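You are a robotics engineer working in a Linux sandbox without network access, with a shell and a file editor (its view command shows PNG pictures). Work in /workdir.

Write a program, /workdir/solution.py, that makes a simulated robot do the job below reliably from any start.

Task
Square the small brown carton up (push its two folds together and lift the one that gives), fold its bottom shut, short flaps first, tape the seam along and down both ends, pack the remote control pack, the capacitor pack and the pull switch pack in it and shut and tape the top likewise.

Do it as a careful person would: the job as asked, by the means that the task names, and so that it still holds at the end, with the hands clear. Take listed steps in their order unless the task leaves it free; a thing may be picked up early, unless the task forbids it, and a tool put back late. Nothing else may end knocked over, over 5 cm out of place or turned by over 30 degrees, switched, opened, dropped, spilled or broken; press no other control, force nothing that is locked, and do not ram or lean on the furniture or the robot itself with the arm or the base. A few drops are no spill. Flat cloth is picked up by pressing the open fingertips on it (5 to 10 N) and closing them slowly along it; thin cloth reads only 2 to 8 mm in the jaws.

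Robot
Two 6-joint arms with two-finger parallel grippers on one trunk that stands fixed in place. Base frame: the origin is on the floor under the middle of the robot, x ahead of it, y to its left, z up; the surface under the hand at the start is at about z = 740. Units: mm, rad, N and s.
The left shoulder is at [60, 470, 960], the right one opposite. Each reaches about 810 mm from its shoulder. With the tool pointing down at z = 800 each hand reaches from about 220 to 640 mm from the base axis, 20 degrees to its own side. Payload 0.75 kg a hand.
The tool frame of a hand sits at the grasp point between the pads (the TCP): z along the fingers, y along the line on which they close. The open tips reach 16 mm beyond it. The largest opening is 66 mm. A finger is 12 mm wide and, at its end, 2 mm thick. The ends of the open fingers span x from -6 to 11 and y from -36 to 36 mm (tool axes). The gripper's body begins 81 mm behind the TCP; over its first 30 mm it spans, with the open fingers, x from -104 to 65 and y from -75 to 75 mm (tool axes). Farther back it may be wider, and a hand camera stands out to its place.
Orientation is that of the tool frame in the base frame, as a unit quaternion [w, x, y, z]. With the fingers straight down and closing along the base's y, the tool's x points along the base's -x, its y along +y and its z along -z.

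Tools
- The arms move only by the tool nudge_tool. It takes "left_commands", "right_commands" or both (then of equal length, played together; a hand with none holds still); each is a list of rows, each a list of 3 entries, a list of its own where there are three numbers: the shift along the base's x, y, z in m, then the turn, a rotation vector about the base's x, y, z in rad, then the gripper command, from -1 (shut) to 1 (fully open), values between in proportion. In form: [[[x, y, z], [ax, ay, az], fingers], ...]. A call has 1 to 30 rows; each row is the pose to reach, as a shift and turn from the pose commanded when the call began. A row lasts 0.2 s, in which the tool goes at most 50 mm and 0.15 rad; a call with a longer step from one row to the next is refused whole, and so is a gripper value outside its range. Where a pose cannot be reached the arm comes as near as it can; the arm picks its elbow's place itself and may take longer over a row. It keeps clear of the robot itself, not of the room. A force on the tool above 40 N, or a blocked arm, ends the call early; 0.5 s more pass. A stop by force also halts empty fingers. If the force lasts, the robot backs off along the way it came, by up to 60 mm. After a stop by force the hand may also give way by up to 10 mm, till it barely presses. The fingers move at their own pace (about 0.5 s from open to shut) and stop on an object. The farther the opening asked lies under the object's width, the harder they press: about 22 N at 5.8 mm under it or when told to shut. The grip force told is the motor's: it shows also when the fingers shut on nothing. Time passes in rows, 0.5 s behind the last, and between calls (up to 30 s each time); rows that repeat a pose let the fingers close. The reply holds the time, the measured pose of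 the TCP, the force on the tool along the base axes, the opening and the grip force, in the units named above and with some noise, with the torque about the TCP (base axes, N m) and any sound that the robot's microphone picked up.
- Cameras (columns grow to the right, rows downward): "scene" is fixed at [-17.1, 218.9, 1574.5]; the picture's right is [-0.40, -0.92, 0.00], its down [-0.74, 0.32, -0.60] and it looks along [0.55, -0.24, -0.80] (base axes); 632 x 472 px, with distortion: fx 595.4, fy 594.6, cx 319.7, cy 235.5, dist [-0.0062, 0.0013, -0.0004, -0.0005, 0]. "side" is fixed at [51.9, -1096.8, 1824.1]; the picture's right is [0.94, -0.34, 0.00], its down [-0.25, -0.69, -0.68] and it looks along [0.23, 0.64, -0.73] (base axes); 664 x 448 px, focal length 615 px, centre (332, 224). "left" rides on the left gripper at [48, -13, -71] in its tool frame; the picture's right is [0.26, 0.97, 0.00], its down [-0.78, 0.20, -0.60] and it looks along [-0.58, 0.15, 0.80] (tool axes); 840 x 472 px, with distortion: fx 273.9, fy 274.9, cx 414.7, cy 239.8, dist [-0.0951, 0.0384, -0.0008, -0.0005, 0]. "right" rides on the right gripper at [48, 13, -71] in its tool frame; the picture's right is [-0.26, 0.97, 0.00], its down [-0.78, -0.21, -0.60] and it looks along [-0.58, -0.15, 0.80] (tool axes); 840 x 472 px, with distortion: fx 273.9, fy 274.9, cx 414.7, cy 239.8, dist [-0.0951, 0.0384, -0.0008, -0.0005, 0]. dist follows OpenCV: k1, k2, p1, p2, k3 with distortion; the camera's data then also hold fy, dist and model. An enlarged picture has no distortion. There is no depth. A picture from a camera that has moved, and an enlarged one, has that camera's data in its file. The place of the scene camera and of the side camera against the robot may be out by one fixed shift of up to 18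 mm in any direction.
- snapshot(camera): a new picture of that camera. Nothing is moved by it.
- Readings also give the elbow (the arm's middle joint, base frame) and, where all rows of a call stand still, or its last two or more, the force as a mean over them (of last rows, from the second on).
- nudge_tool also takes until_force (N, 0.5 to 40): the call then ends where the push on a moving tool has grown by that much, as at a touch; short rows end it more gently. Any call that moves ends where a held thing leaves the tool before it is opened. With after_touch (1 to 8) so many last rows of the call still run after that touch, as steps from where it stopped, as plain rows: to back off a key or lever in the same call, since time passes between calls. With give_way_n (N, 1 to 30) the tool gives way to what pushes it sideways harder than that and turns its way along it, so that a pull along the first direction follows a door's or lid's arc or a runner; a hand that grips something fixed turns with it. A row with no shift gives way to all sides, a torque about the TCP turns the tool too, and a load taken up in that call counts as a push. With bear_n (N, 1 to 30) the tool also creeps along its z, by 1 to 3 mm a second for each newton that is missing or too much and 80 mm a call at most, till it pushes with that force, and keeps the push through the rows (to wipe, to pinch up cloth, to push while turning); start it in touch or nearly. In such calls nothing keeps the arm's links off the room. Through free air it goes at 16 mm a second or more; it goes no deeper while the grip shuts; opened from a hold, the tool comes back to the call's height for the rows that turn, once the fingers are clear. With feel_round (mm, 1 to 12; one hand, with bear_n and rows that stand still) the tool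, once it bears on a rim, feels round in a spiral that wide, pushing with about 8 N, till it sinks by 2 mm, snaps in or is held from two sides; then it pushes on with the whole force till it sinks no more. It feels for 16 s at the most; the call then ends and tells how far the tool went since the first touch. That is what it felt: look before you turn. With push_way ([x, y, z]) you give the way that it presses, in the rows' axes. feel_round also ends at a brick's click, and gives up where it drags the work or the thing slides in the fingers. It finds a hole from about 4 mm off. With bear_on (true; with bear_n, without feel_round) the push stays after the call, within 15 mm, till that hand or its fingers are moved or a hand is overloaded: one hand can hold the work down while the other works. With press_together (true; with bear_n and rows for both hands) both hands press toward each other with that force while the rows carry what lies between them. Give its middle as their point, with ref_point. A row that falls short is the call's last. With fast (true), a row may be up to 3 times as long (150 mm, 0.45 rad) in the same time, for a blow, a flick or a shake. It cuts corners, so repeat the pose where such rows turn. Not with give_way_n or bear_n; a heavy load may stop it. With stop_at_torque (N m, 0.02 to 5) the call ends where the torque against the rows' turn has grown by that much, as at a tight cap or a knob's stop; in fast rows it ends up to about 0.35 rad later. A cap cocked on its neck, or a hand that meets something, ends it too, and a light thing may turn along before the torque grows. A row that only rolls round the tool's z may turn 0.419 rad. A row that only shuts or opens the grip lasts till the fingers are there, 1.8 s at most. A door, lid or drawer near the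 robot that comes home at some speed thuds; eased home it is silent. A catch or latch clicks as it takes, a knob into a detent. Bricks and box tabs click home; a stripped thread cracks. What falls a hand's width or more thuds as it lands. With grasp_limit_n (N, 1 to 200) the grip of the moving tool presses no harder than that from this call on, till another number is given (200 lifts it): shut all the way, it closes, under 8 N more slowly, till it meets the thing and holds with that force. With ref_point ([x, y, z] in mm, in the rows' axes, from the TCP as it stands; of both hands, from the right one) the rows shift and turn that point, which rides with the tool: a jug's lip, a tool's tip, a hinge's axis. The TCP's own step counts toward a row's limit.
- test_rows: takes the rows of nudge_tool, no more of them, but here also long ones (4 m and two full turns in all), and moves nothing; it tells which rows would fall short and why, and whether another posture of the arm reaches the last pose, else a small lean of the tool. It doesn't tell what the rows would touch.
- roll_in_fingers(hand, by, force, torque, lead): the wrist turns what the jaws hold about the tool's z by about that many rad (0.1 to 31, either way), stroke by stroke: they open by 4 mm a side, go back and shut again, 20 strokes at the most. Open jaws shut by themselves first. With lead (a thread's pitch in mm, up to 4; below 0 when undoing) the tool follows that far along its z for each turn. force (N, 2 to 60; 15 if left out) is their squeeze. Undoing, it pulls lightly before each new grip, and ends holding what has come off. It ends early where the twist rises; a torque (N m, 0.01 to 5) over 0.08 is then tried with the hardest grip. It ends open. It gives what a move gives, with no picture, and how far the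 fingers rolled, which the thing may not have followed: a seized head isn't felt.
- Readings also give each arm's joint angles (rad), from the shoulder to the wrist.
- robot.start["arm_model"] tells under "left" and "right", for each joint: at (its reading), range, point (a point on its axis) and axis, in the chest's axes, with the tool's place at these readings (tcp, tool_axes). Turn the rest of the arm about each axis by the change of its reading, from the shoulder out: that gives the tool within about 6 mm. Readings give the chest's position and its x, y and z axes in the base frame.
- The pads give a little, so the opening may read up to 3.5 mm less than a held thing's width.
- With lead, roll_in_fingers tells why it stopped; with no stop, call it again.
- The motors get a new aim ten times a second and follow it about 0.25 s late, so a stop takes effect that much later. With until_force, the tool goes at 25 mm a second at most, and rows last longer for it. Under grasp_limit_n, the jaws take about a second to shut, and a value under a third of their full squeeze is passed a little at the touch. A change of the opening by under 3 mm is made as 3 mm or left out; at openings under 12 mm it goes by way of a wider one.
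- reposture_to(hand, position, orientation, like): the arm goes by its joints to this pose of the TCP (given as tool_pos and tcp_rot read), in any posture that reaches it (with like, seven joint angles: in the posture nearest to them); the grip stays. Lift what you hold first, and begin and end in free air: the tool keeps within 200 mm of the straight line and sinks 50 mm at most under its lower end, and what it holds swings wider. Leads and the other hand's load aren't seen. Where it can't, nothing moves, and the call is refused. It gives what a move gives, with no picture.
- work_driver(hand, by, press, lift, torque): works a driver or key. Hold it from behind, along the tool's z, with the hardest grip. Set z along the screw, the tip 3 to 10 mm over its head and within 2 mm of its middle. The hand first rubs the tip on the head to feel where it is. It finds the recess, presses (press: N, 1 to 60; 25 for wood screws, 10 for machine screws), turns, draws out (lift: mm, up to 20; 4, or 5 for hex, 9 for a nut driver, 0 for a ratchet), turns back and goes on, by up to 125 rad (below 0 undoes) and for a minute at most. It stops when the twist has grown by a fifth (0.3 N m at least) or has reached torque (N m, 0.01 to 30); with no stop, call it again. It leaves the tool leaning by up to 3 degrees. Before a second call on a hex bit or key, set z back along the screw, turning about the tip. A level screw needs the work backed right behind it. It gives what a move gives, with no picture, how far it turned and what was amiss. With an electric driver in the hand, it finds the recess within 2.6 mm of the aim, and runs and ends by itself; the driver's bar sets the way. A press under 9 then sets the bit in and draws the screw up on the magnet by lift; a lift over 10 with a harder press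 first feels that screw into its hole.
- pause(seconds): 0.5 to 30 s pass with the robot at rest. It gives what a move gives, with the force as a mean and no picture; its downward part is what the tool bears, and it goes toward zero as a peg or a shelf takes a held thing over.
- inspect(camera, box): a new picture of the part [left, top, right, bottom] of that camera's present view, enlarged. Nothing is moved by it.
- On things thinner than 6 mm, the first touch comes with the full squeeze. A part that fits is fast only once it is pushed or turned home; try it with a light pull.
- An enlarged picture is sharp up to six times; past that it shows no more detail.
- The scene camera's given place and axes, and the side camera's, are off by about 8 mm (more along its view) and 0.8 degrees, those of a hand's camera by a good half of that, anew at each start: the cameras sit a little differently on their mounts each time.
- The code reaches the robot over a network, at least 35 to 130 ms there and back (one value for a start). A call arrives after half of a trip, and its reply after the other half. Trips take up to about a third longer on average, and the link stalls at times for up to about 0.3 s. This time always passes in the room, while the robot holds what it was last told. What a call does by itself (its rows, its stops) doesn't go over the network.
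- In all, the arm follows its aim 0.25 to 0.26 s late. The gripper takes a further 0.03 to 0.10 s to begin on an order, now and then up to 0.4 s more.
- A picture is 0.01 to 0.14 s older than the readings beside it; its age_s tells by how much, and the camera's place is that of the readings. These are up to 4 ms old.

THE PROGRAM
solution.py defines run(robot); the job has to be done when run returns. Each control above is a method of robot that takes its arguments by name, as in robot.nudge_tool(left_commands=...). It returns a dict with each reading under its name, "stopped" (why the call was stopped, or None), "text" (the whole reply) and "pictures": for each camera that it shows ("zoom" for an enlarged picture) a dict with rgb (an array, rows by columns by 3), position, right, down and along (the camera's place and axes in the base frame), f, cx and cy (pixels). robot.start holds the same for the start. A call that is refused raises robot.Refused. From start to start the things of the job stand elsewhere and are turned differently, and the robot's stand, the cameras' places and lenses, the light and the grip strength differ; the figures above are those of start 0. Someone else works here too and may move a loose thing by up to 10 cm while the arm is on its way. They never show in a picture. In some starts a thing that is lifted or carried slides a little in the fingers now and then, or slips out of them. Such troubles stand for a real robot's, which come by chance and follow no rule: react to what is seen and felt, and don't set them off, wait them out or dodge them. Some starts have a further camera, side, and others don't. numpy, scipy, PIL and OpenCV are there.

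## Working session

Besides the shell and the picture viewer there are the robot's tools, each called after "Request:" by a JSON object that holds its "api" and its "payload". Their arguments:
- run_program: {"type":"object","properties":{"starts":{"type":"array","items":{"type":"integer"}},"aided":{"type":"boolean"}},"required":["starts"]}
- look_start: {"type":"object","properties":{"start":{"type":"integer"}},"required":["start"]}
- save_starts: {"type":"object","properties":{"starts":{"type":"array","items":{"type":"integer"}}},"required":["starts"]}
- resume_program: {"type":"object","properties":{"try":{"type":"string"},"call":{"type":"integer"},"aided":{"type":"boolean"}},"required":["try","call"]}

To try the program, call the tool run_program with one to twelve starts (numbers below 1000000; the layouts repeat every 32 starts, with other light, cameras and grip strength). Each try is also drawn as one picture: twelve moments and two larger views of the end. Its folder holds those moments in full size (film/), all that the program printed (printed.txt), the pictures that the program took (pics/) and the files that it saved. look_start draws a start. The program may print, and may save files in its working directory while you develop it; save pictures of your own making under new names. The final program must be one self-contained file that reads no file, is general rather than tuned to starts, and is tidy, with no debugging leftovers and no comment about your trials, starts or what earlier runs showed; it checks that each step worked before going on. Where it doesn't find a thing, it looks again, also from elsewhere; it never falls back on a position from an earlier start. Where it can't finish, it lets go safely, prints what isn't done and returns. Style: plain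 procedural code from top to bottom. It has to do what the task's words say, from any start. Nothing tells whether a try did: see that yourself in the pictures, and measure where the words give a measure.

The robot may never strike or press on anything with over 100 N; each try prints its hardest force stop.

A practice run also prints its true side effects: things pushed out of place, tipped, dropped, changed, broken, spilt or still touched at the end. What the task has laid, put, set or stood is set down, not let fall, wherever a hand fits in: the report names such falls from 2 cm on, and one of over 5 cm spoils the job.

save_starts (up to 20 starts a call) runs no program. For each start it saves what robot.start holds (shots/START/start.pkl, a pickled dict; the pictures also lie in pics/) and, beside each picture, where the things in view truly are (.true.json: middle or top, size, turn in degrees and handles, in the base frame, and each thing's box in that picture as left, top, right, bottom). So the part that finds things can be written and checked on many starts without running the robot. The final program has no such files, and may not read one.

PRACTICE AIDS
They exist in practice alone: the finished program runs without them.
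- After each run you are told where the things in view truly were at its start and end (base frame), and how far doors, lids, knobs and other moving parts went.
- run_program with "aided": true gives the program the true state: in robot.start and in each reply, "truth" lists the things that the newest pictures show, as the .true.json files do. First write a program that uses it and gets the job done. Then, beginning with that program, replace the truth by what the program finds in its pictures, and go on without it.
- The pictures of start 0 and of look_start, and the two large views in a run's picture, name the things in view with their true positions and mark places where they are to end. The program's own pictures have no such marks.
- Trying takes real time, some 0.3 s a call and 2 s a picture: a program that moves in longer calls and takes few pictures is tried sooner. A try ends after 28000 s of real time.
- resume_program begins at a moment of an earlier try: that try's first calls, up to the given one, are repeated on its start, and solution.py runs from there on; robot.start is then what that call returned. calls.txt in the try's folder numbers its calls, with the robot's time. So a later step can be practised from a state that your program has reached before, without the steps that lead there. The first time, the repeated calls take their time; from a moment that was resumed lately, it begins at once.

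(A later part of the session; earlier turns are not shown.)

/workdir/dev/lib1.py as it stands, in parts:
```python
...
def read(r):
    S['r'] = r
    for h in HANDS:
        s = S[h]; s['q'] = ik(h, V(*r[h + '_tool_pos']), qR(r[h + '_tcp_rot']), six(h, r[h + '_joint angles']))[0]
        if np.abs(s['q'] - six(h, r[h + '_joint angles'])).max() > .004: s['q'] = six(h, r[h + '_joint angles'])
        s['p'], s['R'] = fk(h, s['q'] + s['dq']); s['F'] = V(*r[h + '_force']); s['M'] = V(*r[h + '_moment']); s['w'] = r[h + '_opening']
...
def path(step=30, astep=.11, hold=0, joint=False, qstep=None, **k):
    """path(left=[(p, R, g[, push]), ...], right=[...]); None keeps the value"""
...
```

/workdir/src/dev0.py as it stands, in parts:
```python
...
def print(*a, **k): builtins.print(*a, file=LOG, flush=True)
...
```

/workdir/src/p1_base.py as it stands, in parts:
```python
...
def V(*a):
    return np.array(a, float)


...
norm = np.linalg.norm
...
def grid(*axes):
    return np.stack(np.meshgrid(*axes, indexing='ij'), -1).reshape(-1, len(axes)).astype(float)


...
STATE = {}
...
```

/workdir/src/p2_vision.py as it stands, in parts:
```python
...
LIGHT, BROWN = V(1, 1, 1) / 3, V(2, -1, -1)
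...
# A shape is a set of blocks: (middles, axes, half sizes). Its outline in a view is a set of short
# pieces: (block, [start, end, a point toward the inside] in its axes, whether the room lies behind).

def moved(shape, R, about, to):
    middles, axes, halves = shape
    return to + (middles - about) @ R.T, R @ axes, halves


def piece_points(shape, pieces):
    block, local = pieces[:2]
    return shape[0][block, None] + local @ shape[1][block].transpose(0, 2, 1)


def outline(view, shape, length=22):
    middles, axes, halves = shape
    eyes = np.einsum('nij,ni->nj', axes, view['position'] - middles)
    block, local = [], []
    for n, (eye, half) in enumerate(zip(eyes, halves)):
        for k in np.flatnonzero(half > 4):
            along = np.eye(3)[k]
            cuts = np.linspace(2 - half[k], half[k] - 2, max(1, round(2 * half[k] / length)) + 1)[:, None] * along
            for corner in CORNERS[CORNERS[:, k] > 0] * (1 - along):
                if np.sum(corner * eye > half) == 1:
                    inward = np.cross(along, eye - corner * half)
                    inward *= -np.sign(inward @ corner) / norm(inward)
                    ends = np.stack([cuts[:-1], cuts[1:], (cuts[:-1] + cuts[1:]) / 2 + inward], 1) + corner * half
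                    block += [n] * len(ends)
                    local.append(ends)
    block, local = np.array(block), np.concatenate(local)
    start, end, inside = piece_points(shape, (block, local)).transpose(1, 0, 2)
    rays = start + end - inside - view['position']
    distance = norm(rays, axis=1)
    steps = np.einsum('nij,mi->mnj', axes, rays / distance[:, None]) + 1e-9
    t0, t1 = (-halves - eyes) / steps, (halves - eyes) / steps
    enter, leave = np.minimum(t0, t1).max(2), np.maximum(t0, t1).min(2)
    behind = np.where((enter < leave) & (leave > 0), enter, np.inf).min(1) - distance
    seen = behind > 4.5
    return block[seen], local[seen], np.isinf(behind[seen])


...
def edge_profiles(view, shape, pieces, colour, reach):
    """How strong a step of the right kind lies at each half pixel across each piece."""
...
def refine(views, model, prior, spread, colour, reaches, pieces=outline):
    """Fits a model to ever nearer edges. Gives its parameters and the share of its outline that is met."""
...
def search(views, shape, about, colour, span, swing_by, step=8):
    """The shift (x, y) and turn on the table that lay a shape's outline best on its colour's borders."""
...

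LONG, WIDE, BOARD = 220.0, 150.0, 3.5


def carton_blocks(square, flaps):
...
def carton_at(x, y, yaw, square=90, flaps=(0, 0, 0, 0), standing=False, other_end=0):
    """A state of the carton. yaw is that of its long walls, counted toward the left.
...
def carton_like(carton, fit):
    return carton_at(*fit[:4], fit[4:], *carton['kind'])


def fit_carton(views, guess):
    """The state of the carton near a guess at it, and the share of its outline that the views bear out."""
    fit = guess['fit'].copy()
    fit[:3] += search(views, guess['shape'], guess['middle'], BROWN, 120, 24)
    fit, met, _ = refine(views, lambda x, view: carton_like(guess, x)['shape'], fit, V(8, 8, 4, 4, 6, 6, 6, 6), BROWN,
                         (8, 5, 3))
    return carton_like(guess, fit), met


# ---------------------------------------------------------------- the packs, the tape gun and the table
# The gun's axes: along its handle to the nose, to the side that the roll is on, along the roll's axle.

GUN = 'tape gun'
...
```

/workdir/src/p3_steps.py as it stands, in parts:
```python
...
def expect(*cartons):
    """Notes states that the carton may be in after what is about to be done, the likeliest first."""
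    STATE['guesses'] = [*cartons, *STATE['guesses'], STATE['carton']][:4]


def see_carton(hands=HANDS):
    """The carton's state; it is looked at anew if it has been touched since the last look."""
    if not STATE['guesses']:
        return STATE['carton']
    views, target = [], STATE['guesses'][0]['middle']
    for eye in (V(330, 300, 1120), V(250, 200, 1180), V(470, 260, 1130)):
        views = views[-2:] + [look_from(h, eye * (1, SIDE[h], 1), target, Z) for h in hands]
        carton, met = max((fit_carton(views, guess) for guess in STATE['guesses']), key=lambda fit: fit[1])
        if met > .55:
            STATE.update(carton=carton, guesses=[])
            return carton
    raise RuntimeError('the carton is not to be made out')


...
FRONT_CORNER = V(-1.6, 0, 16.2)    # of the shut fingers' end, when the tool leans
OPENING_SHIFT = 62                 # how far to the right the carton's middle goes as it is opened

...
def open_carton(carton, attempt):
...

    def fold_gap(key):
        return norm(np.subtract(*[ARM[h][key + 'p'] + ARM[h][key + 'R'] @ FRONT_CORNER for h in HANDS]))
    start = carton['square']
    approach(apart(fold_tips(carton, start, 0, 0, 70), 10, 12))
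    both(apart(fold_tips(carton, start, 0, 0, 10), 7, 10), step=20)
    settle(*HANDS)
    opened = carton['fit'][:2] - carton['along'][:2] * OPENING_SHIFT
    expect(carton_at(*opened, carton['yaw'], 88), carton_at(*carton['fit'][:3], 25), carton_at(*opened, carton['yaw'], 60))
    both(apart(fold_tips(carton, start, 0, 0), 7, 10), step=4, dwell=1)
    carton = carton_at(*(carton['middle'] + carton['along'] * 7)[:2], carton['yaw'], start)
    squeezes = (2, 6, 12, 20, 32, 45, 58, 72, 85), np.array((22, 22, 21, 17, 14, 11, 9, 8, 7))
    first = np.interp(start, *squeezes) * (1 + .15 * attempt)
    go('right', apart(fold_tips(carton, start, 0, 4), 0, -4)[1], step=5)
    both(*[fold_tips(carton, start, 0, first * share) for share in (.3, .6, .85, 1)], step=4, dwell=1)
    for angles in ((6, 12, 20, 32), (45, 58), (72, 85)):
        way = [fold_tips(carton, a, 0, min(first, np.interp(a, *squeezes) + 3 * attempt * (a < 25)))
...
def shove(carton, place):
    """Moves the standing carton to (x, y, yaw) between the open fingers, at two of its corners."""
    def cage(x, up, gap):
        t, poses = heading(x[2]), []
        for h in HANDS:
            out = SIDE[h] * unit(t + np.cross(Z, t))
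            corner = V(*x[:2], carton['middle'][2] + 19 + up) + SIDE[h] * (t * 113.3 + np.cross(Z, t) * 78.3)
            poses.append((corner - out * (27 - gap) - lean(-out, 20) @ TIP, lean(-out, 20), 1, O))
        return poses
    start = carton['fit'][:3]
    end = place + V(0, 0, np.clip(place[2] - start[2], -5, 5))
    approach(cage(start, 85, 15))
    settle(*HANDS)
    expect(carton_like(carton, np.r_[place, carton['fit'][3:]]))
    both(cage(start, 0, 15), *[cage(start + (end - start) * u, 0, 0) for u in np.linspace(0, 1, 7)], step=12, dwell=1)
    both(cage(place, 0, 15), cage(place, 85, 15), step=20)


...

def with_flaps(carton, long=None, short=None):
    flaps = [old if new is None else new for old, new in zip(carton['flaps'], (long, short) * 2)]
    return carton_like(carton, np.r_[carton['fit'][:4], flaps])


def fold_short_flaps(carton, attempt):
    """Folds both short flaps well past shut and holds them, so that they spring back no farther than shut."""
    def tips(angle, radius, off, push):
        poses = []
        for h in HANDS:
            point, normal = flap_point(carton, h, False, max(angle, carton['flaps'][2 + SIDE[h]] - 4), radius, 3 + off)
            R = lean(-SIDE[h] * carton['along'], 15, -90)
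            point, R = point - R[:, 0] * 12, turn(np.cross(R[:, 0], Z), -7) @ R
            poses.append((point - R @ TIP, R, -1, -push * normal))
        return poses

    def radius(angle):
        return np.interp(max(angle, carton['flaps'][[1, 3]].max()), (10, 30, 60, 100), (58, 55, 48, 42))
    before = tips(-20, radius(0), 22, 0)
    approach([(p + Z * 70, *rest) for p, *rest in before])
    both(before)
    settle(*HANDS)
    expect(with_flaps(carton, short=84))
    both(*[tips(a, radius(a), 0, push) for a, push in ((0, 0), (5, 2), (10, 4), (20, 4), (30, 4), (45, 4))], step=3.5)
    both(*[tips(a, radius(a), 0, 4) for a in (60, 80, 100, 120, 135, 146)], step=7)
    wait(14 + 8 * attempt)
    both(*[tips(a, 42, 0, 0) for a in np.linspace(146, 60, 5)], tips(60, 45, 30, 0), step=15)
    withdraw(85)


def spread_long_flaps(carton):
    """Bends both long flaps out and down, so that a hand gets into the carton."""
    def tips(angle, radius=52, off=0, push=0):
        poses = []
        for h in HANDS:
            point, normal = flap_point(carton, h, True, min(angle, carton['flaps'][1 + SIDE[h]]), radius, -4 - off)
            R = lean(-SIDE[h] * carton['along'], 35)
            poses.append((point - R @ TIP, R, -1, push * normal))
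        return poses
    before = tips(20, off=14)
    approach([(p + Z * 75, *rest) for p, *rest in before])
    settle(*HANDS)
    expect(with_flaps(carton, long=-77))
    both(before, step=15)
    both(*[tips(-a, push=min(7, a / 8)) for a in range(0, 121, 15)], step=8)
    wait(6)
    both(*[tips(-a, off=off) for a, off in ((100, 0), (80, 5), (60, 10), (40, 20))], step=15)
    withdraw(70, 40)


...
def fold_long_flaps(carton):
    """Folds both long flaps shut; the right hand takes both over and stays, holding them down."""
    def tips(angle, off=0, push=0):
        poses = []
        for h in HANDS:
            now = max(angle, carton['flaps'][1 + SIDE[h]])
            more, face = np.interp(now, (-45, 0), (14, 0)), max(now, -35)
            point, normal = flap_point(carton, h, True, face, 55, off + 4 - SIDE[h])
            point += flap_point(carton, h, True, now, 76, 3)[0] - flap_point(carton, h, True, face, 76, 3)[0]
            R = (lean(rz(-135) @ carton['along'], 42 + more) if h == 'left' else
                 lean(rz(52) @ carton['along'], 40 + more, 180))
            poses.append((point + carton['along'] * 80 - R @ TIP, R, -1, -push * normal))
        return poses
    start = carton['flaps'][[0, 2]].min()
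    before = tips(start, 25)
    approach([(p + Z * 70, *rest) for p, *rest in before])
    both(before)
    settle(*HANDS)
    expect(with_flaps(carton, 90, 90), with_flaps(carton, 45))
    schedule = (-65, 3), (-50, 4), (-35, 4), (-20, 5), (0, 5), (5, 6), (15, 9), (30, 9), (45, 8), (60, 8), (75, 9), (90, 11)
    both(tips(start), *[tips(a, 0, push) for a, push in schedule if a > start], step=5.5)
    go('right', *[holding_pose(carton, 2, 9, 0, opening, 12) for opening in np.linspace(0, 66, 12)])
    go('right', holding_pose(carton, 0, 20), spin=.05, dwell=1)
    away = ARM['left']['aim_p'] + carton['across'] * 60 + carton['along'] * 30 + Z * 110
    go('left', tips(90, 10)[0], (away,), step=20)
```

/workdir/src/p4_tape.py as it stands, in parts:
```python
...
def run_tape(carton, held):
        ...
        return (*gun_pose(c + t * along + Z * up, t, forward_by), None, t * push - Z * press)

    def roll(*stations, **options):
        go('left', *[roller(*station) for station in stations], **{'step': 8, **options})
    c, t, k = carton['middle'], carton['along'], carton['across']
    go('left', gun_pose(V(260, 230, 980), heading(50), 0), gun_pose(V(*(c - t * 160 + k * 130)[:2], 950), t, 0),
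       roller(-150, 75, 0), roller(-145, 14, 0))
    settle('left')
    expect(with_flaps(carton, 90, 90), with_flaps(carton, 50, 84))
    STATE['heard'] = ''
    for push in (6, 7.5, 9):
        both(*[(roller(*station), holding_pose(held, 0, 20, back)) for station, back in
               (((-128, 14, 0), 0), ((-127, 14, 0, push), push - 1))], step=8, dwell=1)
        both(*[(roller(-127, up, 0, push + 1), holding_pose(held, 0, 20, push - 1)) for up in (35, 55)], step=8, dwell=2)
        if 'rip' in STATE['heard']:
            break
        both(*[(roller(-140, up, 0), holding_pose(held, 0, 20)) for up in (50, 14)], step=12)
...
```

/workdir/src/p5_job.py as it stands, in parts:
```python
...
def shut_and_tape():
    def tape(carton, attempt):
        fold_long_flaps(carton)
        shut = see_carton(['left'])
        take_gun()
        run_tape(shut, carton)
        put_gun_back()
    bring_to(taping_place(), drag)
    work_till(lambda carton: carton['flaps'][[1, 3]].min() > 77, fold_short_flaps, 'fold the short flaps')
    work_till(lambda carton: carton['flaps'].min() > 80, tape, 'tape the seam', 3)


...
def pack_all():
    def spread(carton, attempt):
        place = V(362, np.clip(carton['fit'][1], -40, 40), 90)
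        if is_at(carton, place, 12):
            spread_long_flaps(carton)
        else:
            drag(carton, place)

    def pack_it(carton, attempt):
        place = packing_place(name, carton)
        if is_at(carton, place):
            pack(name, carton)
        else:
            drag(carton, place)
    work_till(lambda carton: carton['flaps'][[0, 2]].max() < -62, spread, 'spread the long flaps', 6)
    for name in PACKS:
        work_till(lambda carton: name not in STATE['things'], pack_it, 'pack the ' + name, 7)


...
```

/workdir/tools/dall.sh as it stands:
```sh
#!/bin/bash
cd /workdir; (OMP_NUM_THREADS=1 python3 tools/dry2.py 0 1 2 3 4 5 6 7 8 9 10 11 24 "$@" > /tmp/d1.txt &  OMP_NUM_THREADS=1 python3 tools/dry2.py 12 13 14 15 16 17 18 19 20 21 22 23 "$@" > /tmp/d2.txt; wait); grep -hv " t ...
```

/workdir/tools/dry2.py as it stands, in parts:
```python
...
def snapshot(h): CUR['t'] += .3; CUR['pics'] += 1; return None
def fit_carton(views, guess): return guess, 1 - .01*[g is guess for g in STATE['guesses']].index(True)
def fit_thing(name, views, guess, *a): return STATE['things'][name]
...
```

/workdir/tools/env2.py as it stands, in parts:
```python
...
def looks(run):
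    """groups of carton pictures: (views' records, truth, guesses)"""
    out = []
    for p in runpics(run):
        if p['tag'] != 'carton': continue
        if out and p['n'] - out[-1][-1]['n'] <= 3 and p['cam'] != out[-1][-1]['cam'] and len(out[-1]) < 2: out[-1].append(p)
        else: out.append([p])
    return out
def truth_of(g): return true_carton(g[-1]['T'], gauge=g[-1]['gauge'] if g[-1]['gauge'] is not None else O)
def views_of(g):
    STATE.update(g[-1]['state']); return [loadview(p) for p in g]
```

View /workdir/view/a.png

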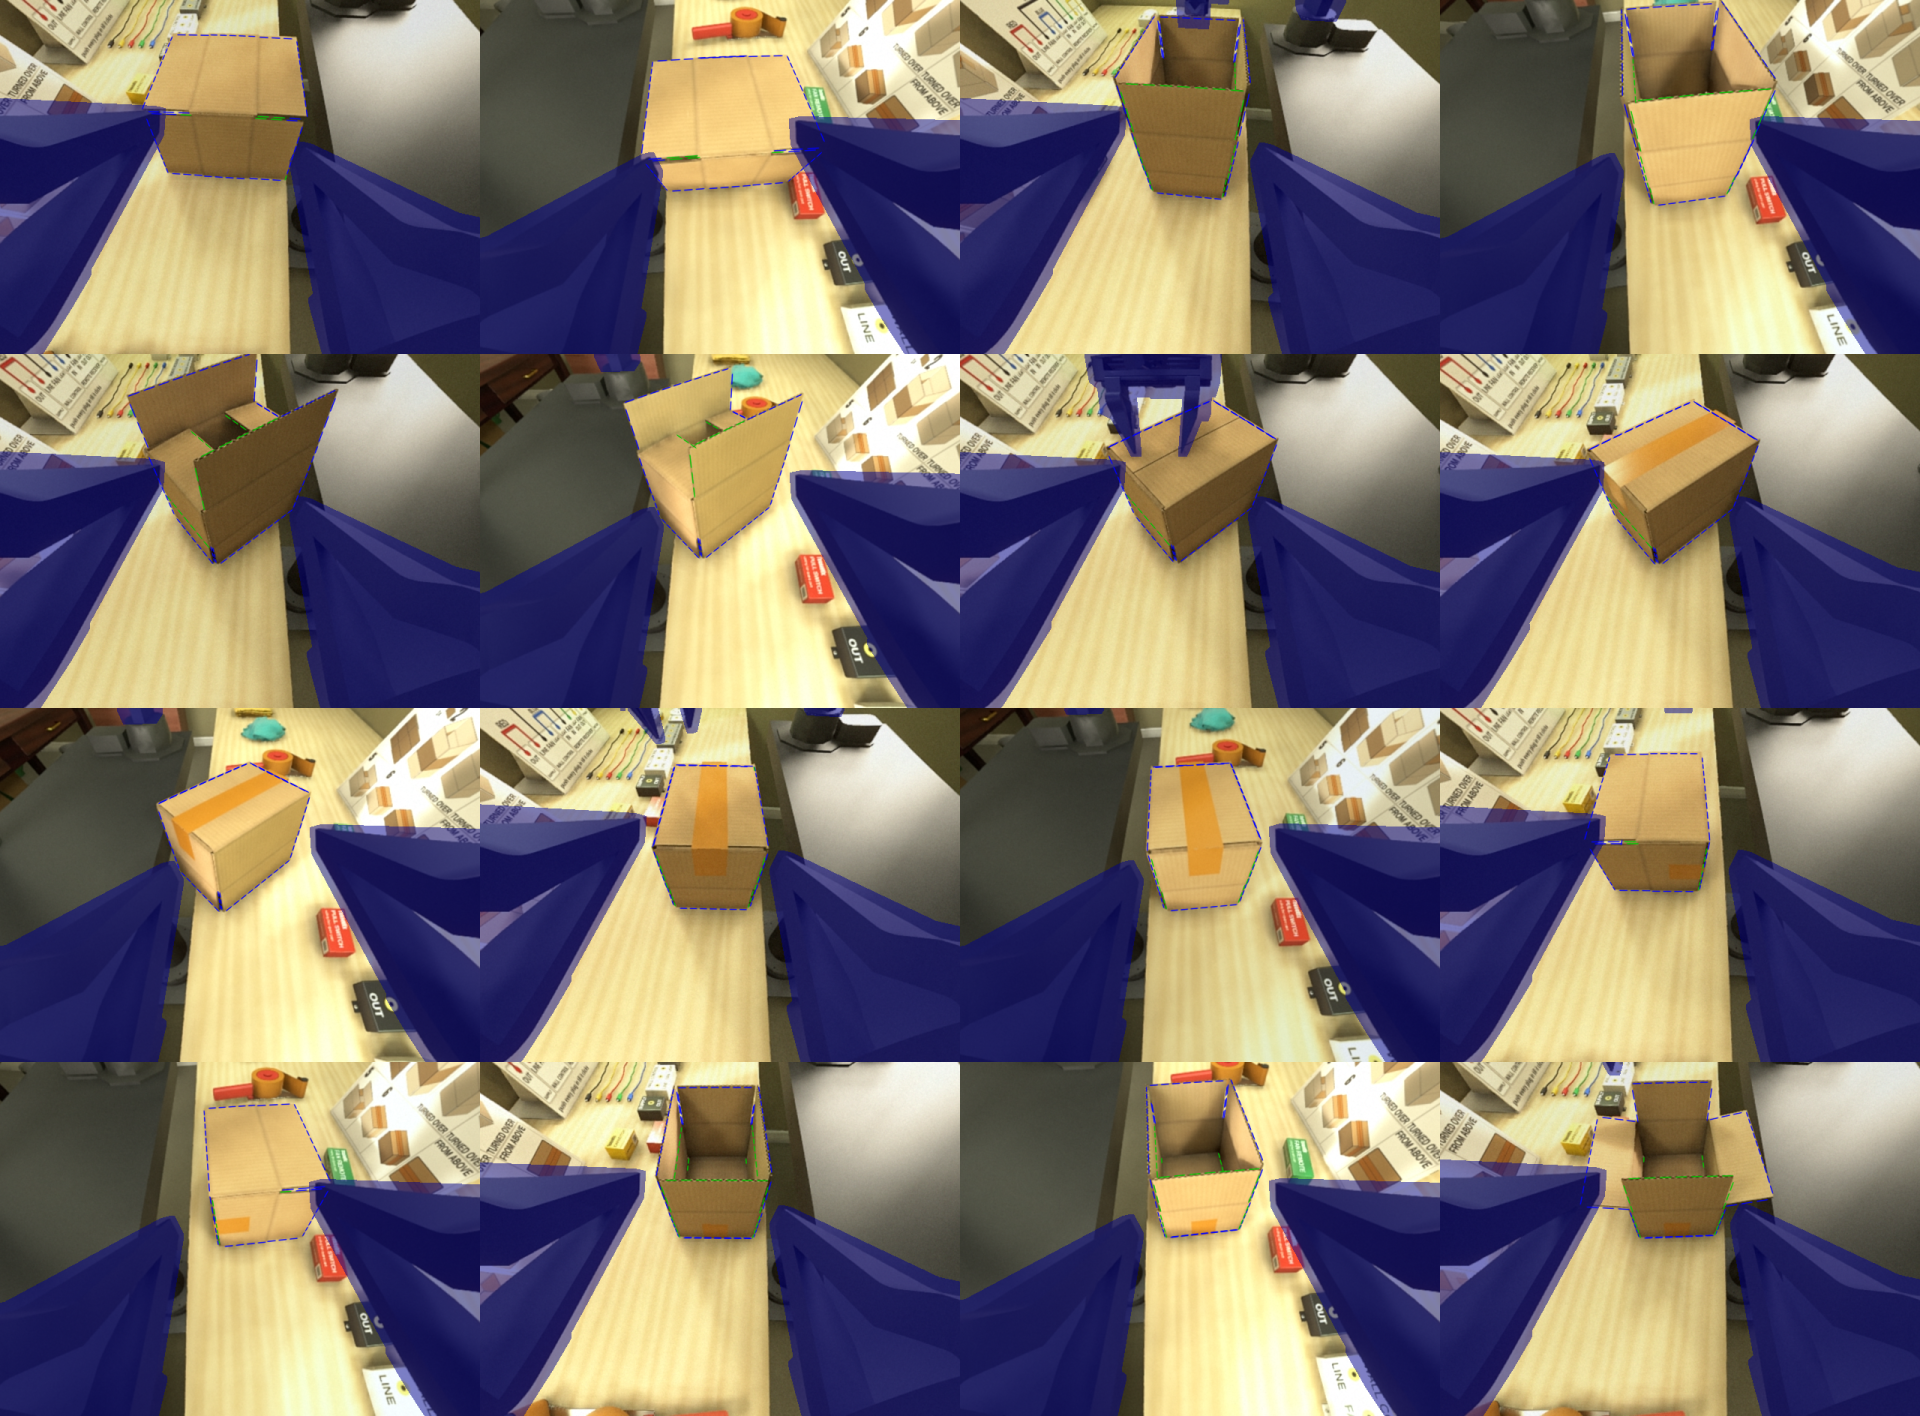

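```bash
cd /workdir; cat > tools/evalc.py <<'E'
"""evalc.py runs... : fit_carton on the recorded looks against truth"""
exec(open('/workdir/tools/env2.py').read()); import time, collections
verbose = '-v' in sys.argv; E = collections.defaultdict(list); t0 = time.time(); n = 0
for run in [os.path.basename(r) for a in sys.argv[1:] if a[0] != '-' for r in sorted(glob.glob('runs/' + a + '*'))]:
    steps = collections.Counter()
    for g in looks(run):
        t = truth_of(g); steps[g[0]['step']] += 1
        if t is None or g[-1]['gauge'] is None or steps[g[0]['step']] > 3: continue
        views = views_of(g); c, met = recognise(views, STATE['guesses']); e = c['fit'] - t['fit']; n += 1
        bad = c['kind'] != t['kind'] or np.any(np.abs(e) > V(6, 6, 3, 5, 9, 9, 9, 9)) or met < .6
        E[g[0]['step']].append(np.r_[e, met])
        if bad or verbose: print(run, g[0]['n'], g[0]['step'], t['fit'].round().astype(int), t['kind'] if c['kind'] != t['kind'] else '', 'err', e.round().astype(int), 'met %.2f' % met, flush=True)
for k, e in E.items(): e = np.array(e); print(k.ljust(18), len(e), 'med', np.median(e, 0).round(1)[:8], 'max', np.abs(e).max(0).round()[:8].astype(int), 'met %.2f..%.2f' % (e[:, 8].min(), np.median(e[:, 8])))
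print('%.1f s each' % ((time.time() - t0) / n))
E
cat >> src/p2_vision.py <<'E'
E
python3 - <<'E'
s=open('/workdir/src/p2_vision.py').read()
s=s.replace('''    return carton_like(guess, fit), met
''','''    return carton_like(guess, fit), met


def recognise(views, guesses):
    return max((fit_carton(views, guess) for guess in guesses), key=lambda fit: fit[1])
''')
open('/workdir/src/p2_vision.py','w').write(s)
s=open('/workdir/src/p3_steps.py').read()
s=s.replace("max((fit_carton(views, guess) for guess in STATE['guesses']), key=lambda fit: fit[1])","recognise(views, STATE['guesses'])")
open('/workdir/src/p3_steps.py','w').write(s)
E
export OMP_NUM_THREADS=1; (python3 tools/evalc.py 069_start11 069_start23 > /tmp/e1 & python3 tools/evalc.py 069_start26 069_start6 067_start3 > /tmp/e2; wait); cat /tmp/e1 /tmp/e2
```

```text
069_start23 72 open_carton [ 381 -114   88   78    0    0    0    0]  err [-1 -6  0  5  3 -1  2  2] met 0.62
069_start23 308 back_off [316   8  86  90 -71  -1 -54   0]  err [ -2  -1   0   1   0   0 -13  -4] met 0.75
slide_flat         2 med [-0.1  0.2 -0.2  0.7 -1.2 -1.   0.7 -0.5] max [0 0 0 1 3 2 2 1] met 0.94..0.94
open_carton        3 med [-0.3 -1.4 -0.5  1.2 -2.3  0.7  1.7  2.1] max [1 6 0 5 7 3 3 4] met 0.62..0.83
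quarter_turn       6 med [ 0.4 -0.3 -0.4  0.1 -0.3 -0.4 -1.2  0.5] max [1 3 1 2 2 1 2 5] met 0.81..0.82
drag               5 med [-0.7 -1.1 -0.1  0.1  1.1 -1.7 -0.3 -2.4] max [2 2 0 1 3 3 3 4] met 0.80..0.84
fold_short_flaps   2 med [-0.7 -1.1  0.5 -0.4 -0.2 -1.9 -0.6 -2.5] max [1 1 1 1 2 2 1 3] met 0.78..0.84
fold_long_flaps    2 med [-1.1 -0.9  0.5 -0.4 -2.4 -0.6 -2.5 -0.6] max [1 1 1 0 4 1 5 1] met 0.72..0.79
put_gun_back       2 med [-0.7 -2.2  0.7 -0.2 -6.  -0.2 -5.  -0.2] max [1 3 1 1 8 0 5 0] met 0.64..0.67
shove              2 med [-0.   0.  -0.7  0.1 -4.1  0.2 -4.6  0.2] max [0 2 1 0 4 0 5 0] met 0.69..0.79
spread_long_flaps  1 med [ 0.3 -1.3 -0.3  0.3  5.6 -1.6  4.3 -0.5] max [0 1 0 0 6 2 4 1] met 0.75..0.75
back_off           3 med [-1.8 -0.9 -0.1  0.5  2.4 -0.7  2.3 -3.8] max [ 2  1  0  1  3  1 13  4] met 0.75..0.83
0.9 s each
069_start26 72 open_carton [383 -58  88  78   0   0   0   0]  err [ -2 -17   2  12   4   1   0   2] met 0.60
069_start26 257 spread_long_flaps [295  12  92  90 -56   0 -54   0]  err [ -3   0   0   1 -17  -1  -6  -1] met 0.77
069_start6 256 spread_long_flaps [300  74  92  90 -56  -1 -54   0]  err [ -5  -2   1   1 -18   1  -7  -1] met 0.75
067_start3 72 open_carton [364 -61  91  75   0   0   0   0]  err [-2 -9  1  6  1  1  0 -1] met 0.63
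slide_flat         3 med [-0.2 -0.3 -0.2  0.6  1.   1.4 -1.3  0. ] max [5 1 1 1 2 2 3 2] met 0.90..0.94
open_carton        3 med [-2.4 -9.4  1.3  6.4  0.6  1.1  0.4  2. ] max [ 5 17  2 12  4  1  1  3] met 0.60..0.63
quarter_turn       7 med [-1.7  0.  -0.4  0.2  0.9 -0.2 -0.5  0. ] max [5 2 1 2 2 1 2 4] met 0.72..0.81
drag               7 med [-0.4 -1.   0.7 -0.6  0.9 -1.4 -0.6 -1.7] max [4 2 2 2 2 3 3 3] met 0.73..0.77
fold_short_flaps   2 med [-1.9  0.1  1.2 -0.6  1.2 -0.9  1.3 -1.2] max [4 0 1 1 2 1 1 1] met 0.83..0.86
fold_long_flaps    2 med [-2.7 -0.7  1.3 -0.2  0.4 -0.9  0.4 -0.8] max [6 1 2 0 2 1 0 1] met 0.78..0.81
put_gun_back       2 med [-2.  -0.4  1.4 -0.5 -3.2 -0.5 -5.9 -0.5] max [5 1 2 1 3 1 7 0] met 0.63..0.71
shove              2 med [-2.1  1.1 -0.4  0.2 -2.9  0.2 -3.7  0.2] max [4 2 1 0 4 0 6 0] met 0.67..0.69
spread_long_flaps  6 med [-3.5 -1.1  0.3  0.6  0.1 -0.   1.3 -0.8] max [ 5  2  1  1 18  2  7  1] met 0.75..0.81
back_off           1 med [-1.7 -3.5 -0.1 -0.9 -2.1  5.3 -0.2  0.6] max [2 4 0 1 2 5 0 1] met 0.68..0.68
0.9 s each
```

```bash
cd /workdir; python3 - <<'E'
s=open('src/p2_vision.py').read()
old=s[s.index("def outline(view"):s.index("    start, end, inside = piece_points(shape, (block, local))")]
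new='''def outline(view, shape, length=22):
    middles, axes, halves = shape
    eyes = np.einsum('nij,ni->nj', axes, view['position'] - middles)
    on_rim = np.sum(EDGE_SIDES * eyes[:, None] > halves[:, None], 2) == 1
    block, edge = np.nonzero(on_rim & (halves @ EDGE_WAYS.T > 4))
    way, middle = EDGE_WAYS[edge], EDGE_SIDES[edge] * halves[block]
    inward = np.cross(way, eyes[block] - middle)
    inward *= (-np.sign(np.sum(inward * middle, 1)) / norm(inward, axis=1))[:, None]
    half = np.sum(way * halves[block], 1) - 2
    count = np.maximum(1, np.round(2 * half / length)).astype(int)
    k = np.repeat(np.arange(len(count)), count)
    cuts = (np.arange(len(k)) - (np.cumsum(count) - count)[k])[:, None] + (0, 1, .5)
    local = middle[k, None] + ((2 * cuts / count[k, None] - 1) * half[k, None])[..., None] * way[k, None]
    local[:, 2] += inward[k]
    block = block[k]
'''
s=s.replace(old,new)
s=s.replace('''def moved(shape, R, about, to):''','''EDGE_SIDES = np.array([np.insert(side, k, 0) for k in range(3) for side in grid((-1, 1), (-1, 1))])
EDGE_WAYS = 1 - np.abs(EDGE_SIDES)


def moved(shape, R, about, to):''')
s=s.replace('''inside] in its axes, whether the room lies behind).

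EDGE''','''inside] in its axes, whether the room lies behind).

EDGE''')
old=s[s.index("def fit_carton(views"):s.index("# ---------------------------------------------------------------- the packs")]
new='''def support(views, carton, reach):
    """By how many pieces the carton's outline is more met than missed."""
    shape = carton['shape']
    strengths = [edge_profiles(view, shape, outline(view, shape), BROWN, reach)[1].max(1) for view in views]
    return np.nansum(np.tanh(np.concatenate(strengths).clip(0) / .2) - .55)


def altered(carton, where, value):
    fit = carton['fit'].copy()
    fit[where] = value
    return carton_like(carton, fit)


def fit_carton(views, guesses):
    """The state of the carton, sought round guesses at it, and the share of its outline that the views bear out."""
    def refined(carton, reaches):
        fit, met, _ = refine(views, lambda x, view: carton_like(carton, x)['shape'], carton['fit'],
                             V(8, 8, 4, 4, 5, 5, 5, 5), BROWN, reaches)
        return carton_like(carton, fit), met
    options = []
    for guess in guesses:
        may_shear = guess['square'] > 10 and guess['kind'][1] == 0 and guess['flaps'][0] < 70
        for shear in (0, -12, 12) if may_shear else (0,):
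            carton = altered(guess, 3, guess['square'] + shear)
            place = carton['fit'][:3] + search(views, carton['shape'], carton['middle'], BROWN, 120, 24)
            options.append(altered(carton, slice(3), place))
    options = sorted(options, key=lambda carton: -support(views, carton, 5))[:3]
    carton = max((refined(carton, (8, 4))[0] for carton in options), key=lambda carton: support(views, carton, 2))
    for i in range(4, 8) if carton['kind'][0] else ():
        turned = [altered(carton, i, angle) for angle in np.arange(-90, 91, 5)]
        carton = max([carton] + turned, key=lambda other: support(views, other, 2.5) - (other is not carton))
    return refined(carton, (4, 3))


'''
s=s.replace(old,new)
open('src/p2_vision.py','w').write(s)
s=open('src/p3_steps.py').read()
s=s.replace("recognise(views, STATE['guesses'])","fit_carton(views, STATE['guesses'])")
s=s.replace("""    expect(carton_at(*opened, carton['yaw'], 88), carton_at(*carton['fit'][:3], 25), carton_at(*opened, carton['yaw'], 60))""","""    expect(carton_at(*opened, carton['yaw'], 84), carton_at(*opened, carton['yaw'], 50), altered(carton, 3, 18))""")
s=s.replace("OPENING_SHIFT = 62 ","OPENING_SHIFT = 80 ")
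s=s.replace("carton_like(carton, np.r_[place, carton['fit'][3:]])","altered(carton, slice(3), place)")
old=s[s.index("def with_flaps"):s.index("def fold_short_flaps")]
s=s.replace(old,"")
s=s.replace("with_flaps(carton, short=84)","altered(carton, SHORT_FLAPS, 84)").replace("with_flaps(carton, long=-77)","altered(carton, LONG_FLAPS, -77)")
s=s.replace("expect(with_flaps(carton, 90, 90), with_flaps(carton, 45))","expect(altered(carton, slice(4, 8), 90), altered(carton, LONG_FLAPS, 45))")
s=s.replace("carton['flaps'][[1, 3]]","carton['fit'][SHORT_FLAPS]").replace("carton['flaps'][[0, 2]]","carton['fit'][LONG_FLAPS]")
open('src/p3_steps.py','w').write(s)
s=open('src/p4_tape.py').read()
s=s.replace("expect(with_flaps(carton, 90, 90), with_flaps(carton, 50, 84))","expect(carton, altered(carton, LONG_FLAPS, 50))")
open('src/p4_tape.py','w').write(s)
s=open('src/p5_job.py').read()
s=s.replace("carton['flaps'][[1, 3]]","carton['fit'][SHORT_FLAPS]").replace("carton['flaps'][[0, 2]]","carton['fit'][LONG_FLAPS]")
open('src/p5_job.py','w').write(s)
s=open('src/p2_vision.py').read()
s=s.replace("LONG, WIDE, BOARD = 220.0, 150.0, 3.5\n","LONG, WIDE, BOARD = 220.0, 150.0, 3.5\nLONG_FLAPS, SHORT_FLAPS = [4, 6], [5, 7]    # in a state's `fit`: x, y, yaw, square and the four flaps\n")
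open('src/p2_vision.py','w').write(s)
s=open('tools/evalc.py').read()
s=s.replace("recognise(views, STATE['guesses'])","fit_carton(views, STATE['guesses'] if '-old' not in sys.argv else STATE['guesses'][-1:] if STATE['guesses'][-1]['kind'] == t['kind'] and abs(STATE['guesses'][-1]['square'] - t['square']) < 20 else STATE['guesses'])")
open('tools/evalc.py','w').write(s)
s=open('tools/dry2.py').read()
s=s.replace("def fit_carton(views, guess): return guess, 1 - .01*[g is guess for g in STATE['guesses']].index(True)","def fit_carton(views, guesses): return guesses[0], 1")
open('tools/dry2.py','w').write(s)
E
export OMP_NUM_THREADS=1; (python3 tools/evalc.py 069_start11 069_start23 067_start25 > /tmp/e1 & python3 tools/evalc.py 069_start26 069_start6 067_start3 > /tmp/e2; wait); cat /tmp/e1 /tmp/e2
```

```text
069_start11 123 fold_short_flaps [338  26  41  90   0  85   0  85]  err [  0  -1   0   0  -1  -2   0 -57] met 0.79
069_start11 190 shove [350   1  92  90  90  90  90  90]  err [ -1  -2  -1   0  -5   0  -5 -37] met 0.67
069_start11 257 drag [326  10  90  90 -79   0 -77   1]  err [-1 -1  0  1 92 -2  1 -1] met 0.82
069_start23 308 back_off [316   8  86  90 -71  -1 -54   0]  err [-1 -1  0  0 81  0  2 -4] met 0.86
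069_start23 328 back_off [309   0  82  90 -73  -1 -56   0]  err [-2 -1  0  0 77 -1  3 -3] met 0.81
069_start23 345 drag [324  10  90  90 -72  -1 -56   1]  err [-2 -1  0  1 88  0  2 -4] met 0.85
069_start23 365 back_off [315   0  86  90 -73  -1 -56   1]  err [-1 -1  0  0 82  0  2 -4] met 0.84
slide_flat         3 med [ 0.  -0.2 -0.1  0.3 -0.4  0.7 -0.2 -1. ] max [0 1 0 1 5 4 3 1] met 0.94..0.95
open_carton        4 med [ 0.1 -1.3 -0.   0.6 -3.7  2.6  0.9  0.2] max [1 1 1 1 8 4 2 1] met 0.84..0.86
quarter_turn       7 med [ 0.4 -0.3 -0.4 -0.3 -0.6 -1.2 -1.2  0.1] max [1 3 1 2 2 2 2 7] met 0.78..0.80
drag               8 med [-0.4 -1.1  0.1 -0.5  0.2 -0.5 -0.9 -1.9] max [ 2  2  1  1 92  3  3  4] met 0.79..0.85
fold_short_flaps   2 med [ -0.6  -1.    0.5  -0.5   0.1  -1.9  -0.6 -30. ] max [ 1  1  1  1  1  2  1 57] met 0.79..0.85
fold_long_flaps    2 med [-1.3 -1.2  0.6 -0.2 -3.7 -0.9 -1.7 -0.6] max [2 1 1 0 6 1 3 1] met 0.75..0.80
put_gun_back       2 med [-0.5 -2.   0.7 -0.5 -6.3 -0.3 -6.5 -0.2] max [1 2 1 1 8 0 8 0] met 0.67..0.68
shove              2 med [ -0.    0.1  -0.7   0.2  -4.4   0.2  -4.6 -18.4] max [ 1  2  1  0  5  0  5 37] met 0.67..0.77
spread_long_flaps  1 med [ 0.2 -1.4 -0.2  0.4  6.7 -1.6  5.4 -0.4] max [0 1 0 0 7 2 5 0] met 0.74..0.74
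back_off           4 med [-1.4 -1.2 -0.2  0.2 79.  -0.4  2.2 -3.7] max [ 2  2  0  1 82  1  3  4] met 0.73..0.83
1.3 s each
069_start26 140 fold_long_flaps [330  26  40  90  90  91  90  91]  err [  0  -1   1   0  -1 -38  -3  -1] met 0.74
069_start26 257 spread_long_flaps [295  12  92  90 -56   0 -54   0]  err [-2  0 -1  1 63 -1  3 -1] met 0.77
069_start26 273 spread_long_flaps [287  11  92  90 -60   0 -56   0]  err [-2  0  0  1 65 -1  4 -1] met 0.78
069_start26 289 spread_long_flaps [284  10  91  90 -60   0 -56   0]  err [-2  0  0  1 66 -2  3 -2] met 0.82
069_start6 138 fold_long_flaps [342  30  40  90  90  91  90  91]  err [-6  0  1  0 -6 -1  0 -1] met 0.78
069_start6 190 shove [324 -40  92  89  90  90  90  90]  err [  -4    0    1    1   -2    0   -2 -135] met 0.64
069_start6 256 spread_long_flaps [300  74  92  90 -56  -1 -54   0]  err [-5 -2  1  1 66  1  2  0] met 0.83
069_start6 272 spread_long_flaps [290  74  93  90 -59  -1 -57   0]  err [-4 -2  1  1 63  1  2  0] met 0.84
069_start6 288 spread_long_flaps [288  72  93  90 -65  -1 -57   0]  err [-4 -2  1  1 69  1  1  0] met 0.86
slide_flat         3 med [-0.2 -0.3 -0.1  0.5  1.   2.4 -2.4 -0.2] max [5 1 1 1 1 4 4 2] met 0.91..0.94
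open_carton        3 med [-1.4  0.5  0.1  0.8 -2.4  1.1  0.4  1.7] max [5 1 1 1 3 3 1 3] met 0.79..0.92
quarter_turn       7 med [-1.4 -0.1 -0.3  0.6  0.8 -0.3 -0.5  0. ] max [5 1 1 3 2 2 2 2] met 0.71..0.82
drag               7 med [-0.6 -1.2  0.6 -0.7  1.1 -1.5 -0.5 -1.7] max [4 2 2 2 2 3 3 3] met 0.69..0.76
fold_short_flaps   2 med [-1.9  0.1  1.2 -0.7  1.2 -0.9  1.3 -1. ] max [4 0 1 1 2 1 1 1] met 0.83..0.86
fold_long_flaps    2 med [ -2.9  -0.7   0.9   0.2  -3.7 -19.5  -1.5  -0.8] max [ 6  1  1  0  6 38  3  1] met 0.74..0.76
put_gun_back       2 med [-1.9 -0.2  1.4 -0.6 -5.  -0.5 -6.2 -0.5] max [4 0 2 1 6 1 8 0] met 0.63..0.71
shove              2 med [ -2.    1.   -0.2   0.4  -3.1   0.2  -3.7 -67.2] max [  4   2   1   1   5   0   6 135] met 0.64..0.70
spread_long_flaps  6 med [-3.2 -1.   0.1  0.7 65.3  0.   2.6 -0.7] max [ 5  2  1  1 69  2  4  2] met 0.77..0.83
back_off           1 med [-0.3 -0.3  0.1  1.7 -5.2 -3.5 -1.1  0.6] max [0 0 0 2 5 4 1 1] met 0.77..0.77
1.3 s each
```

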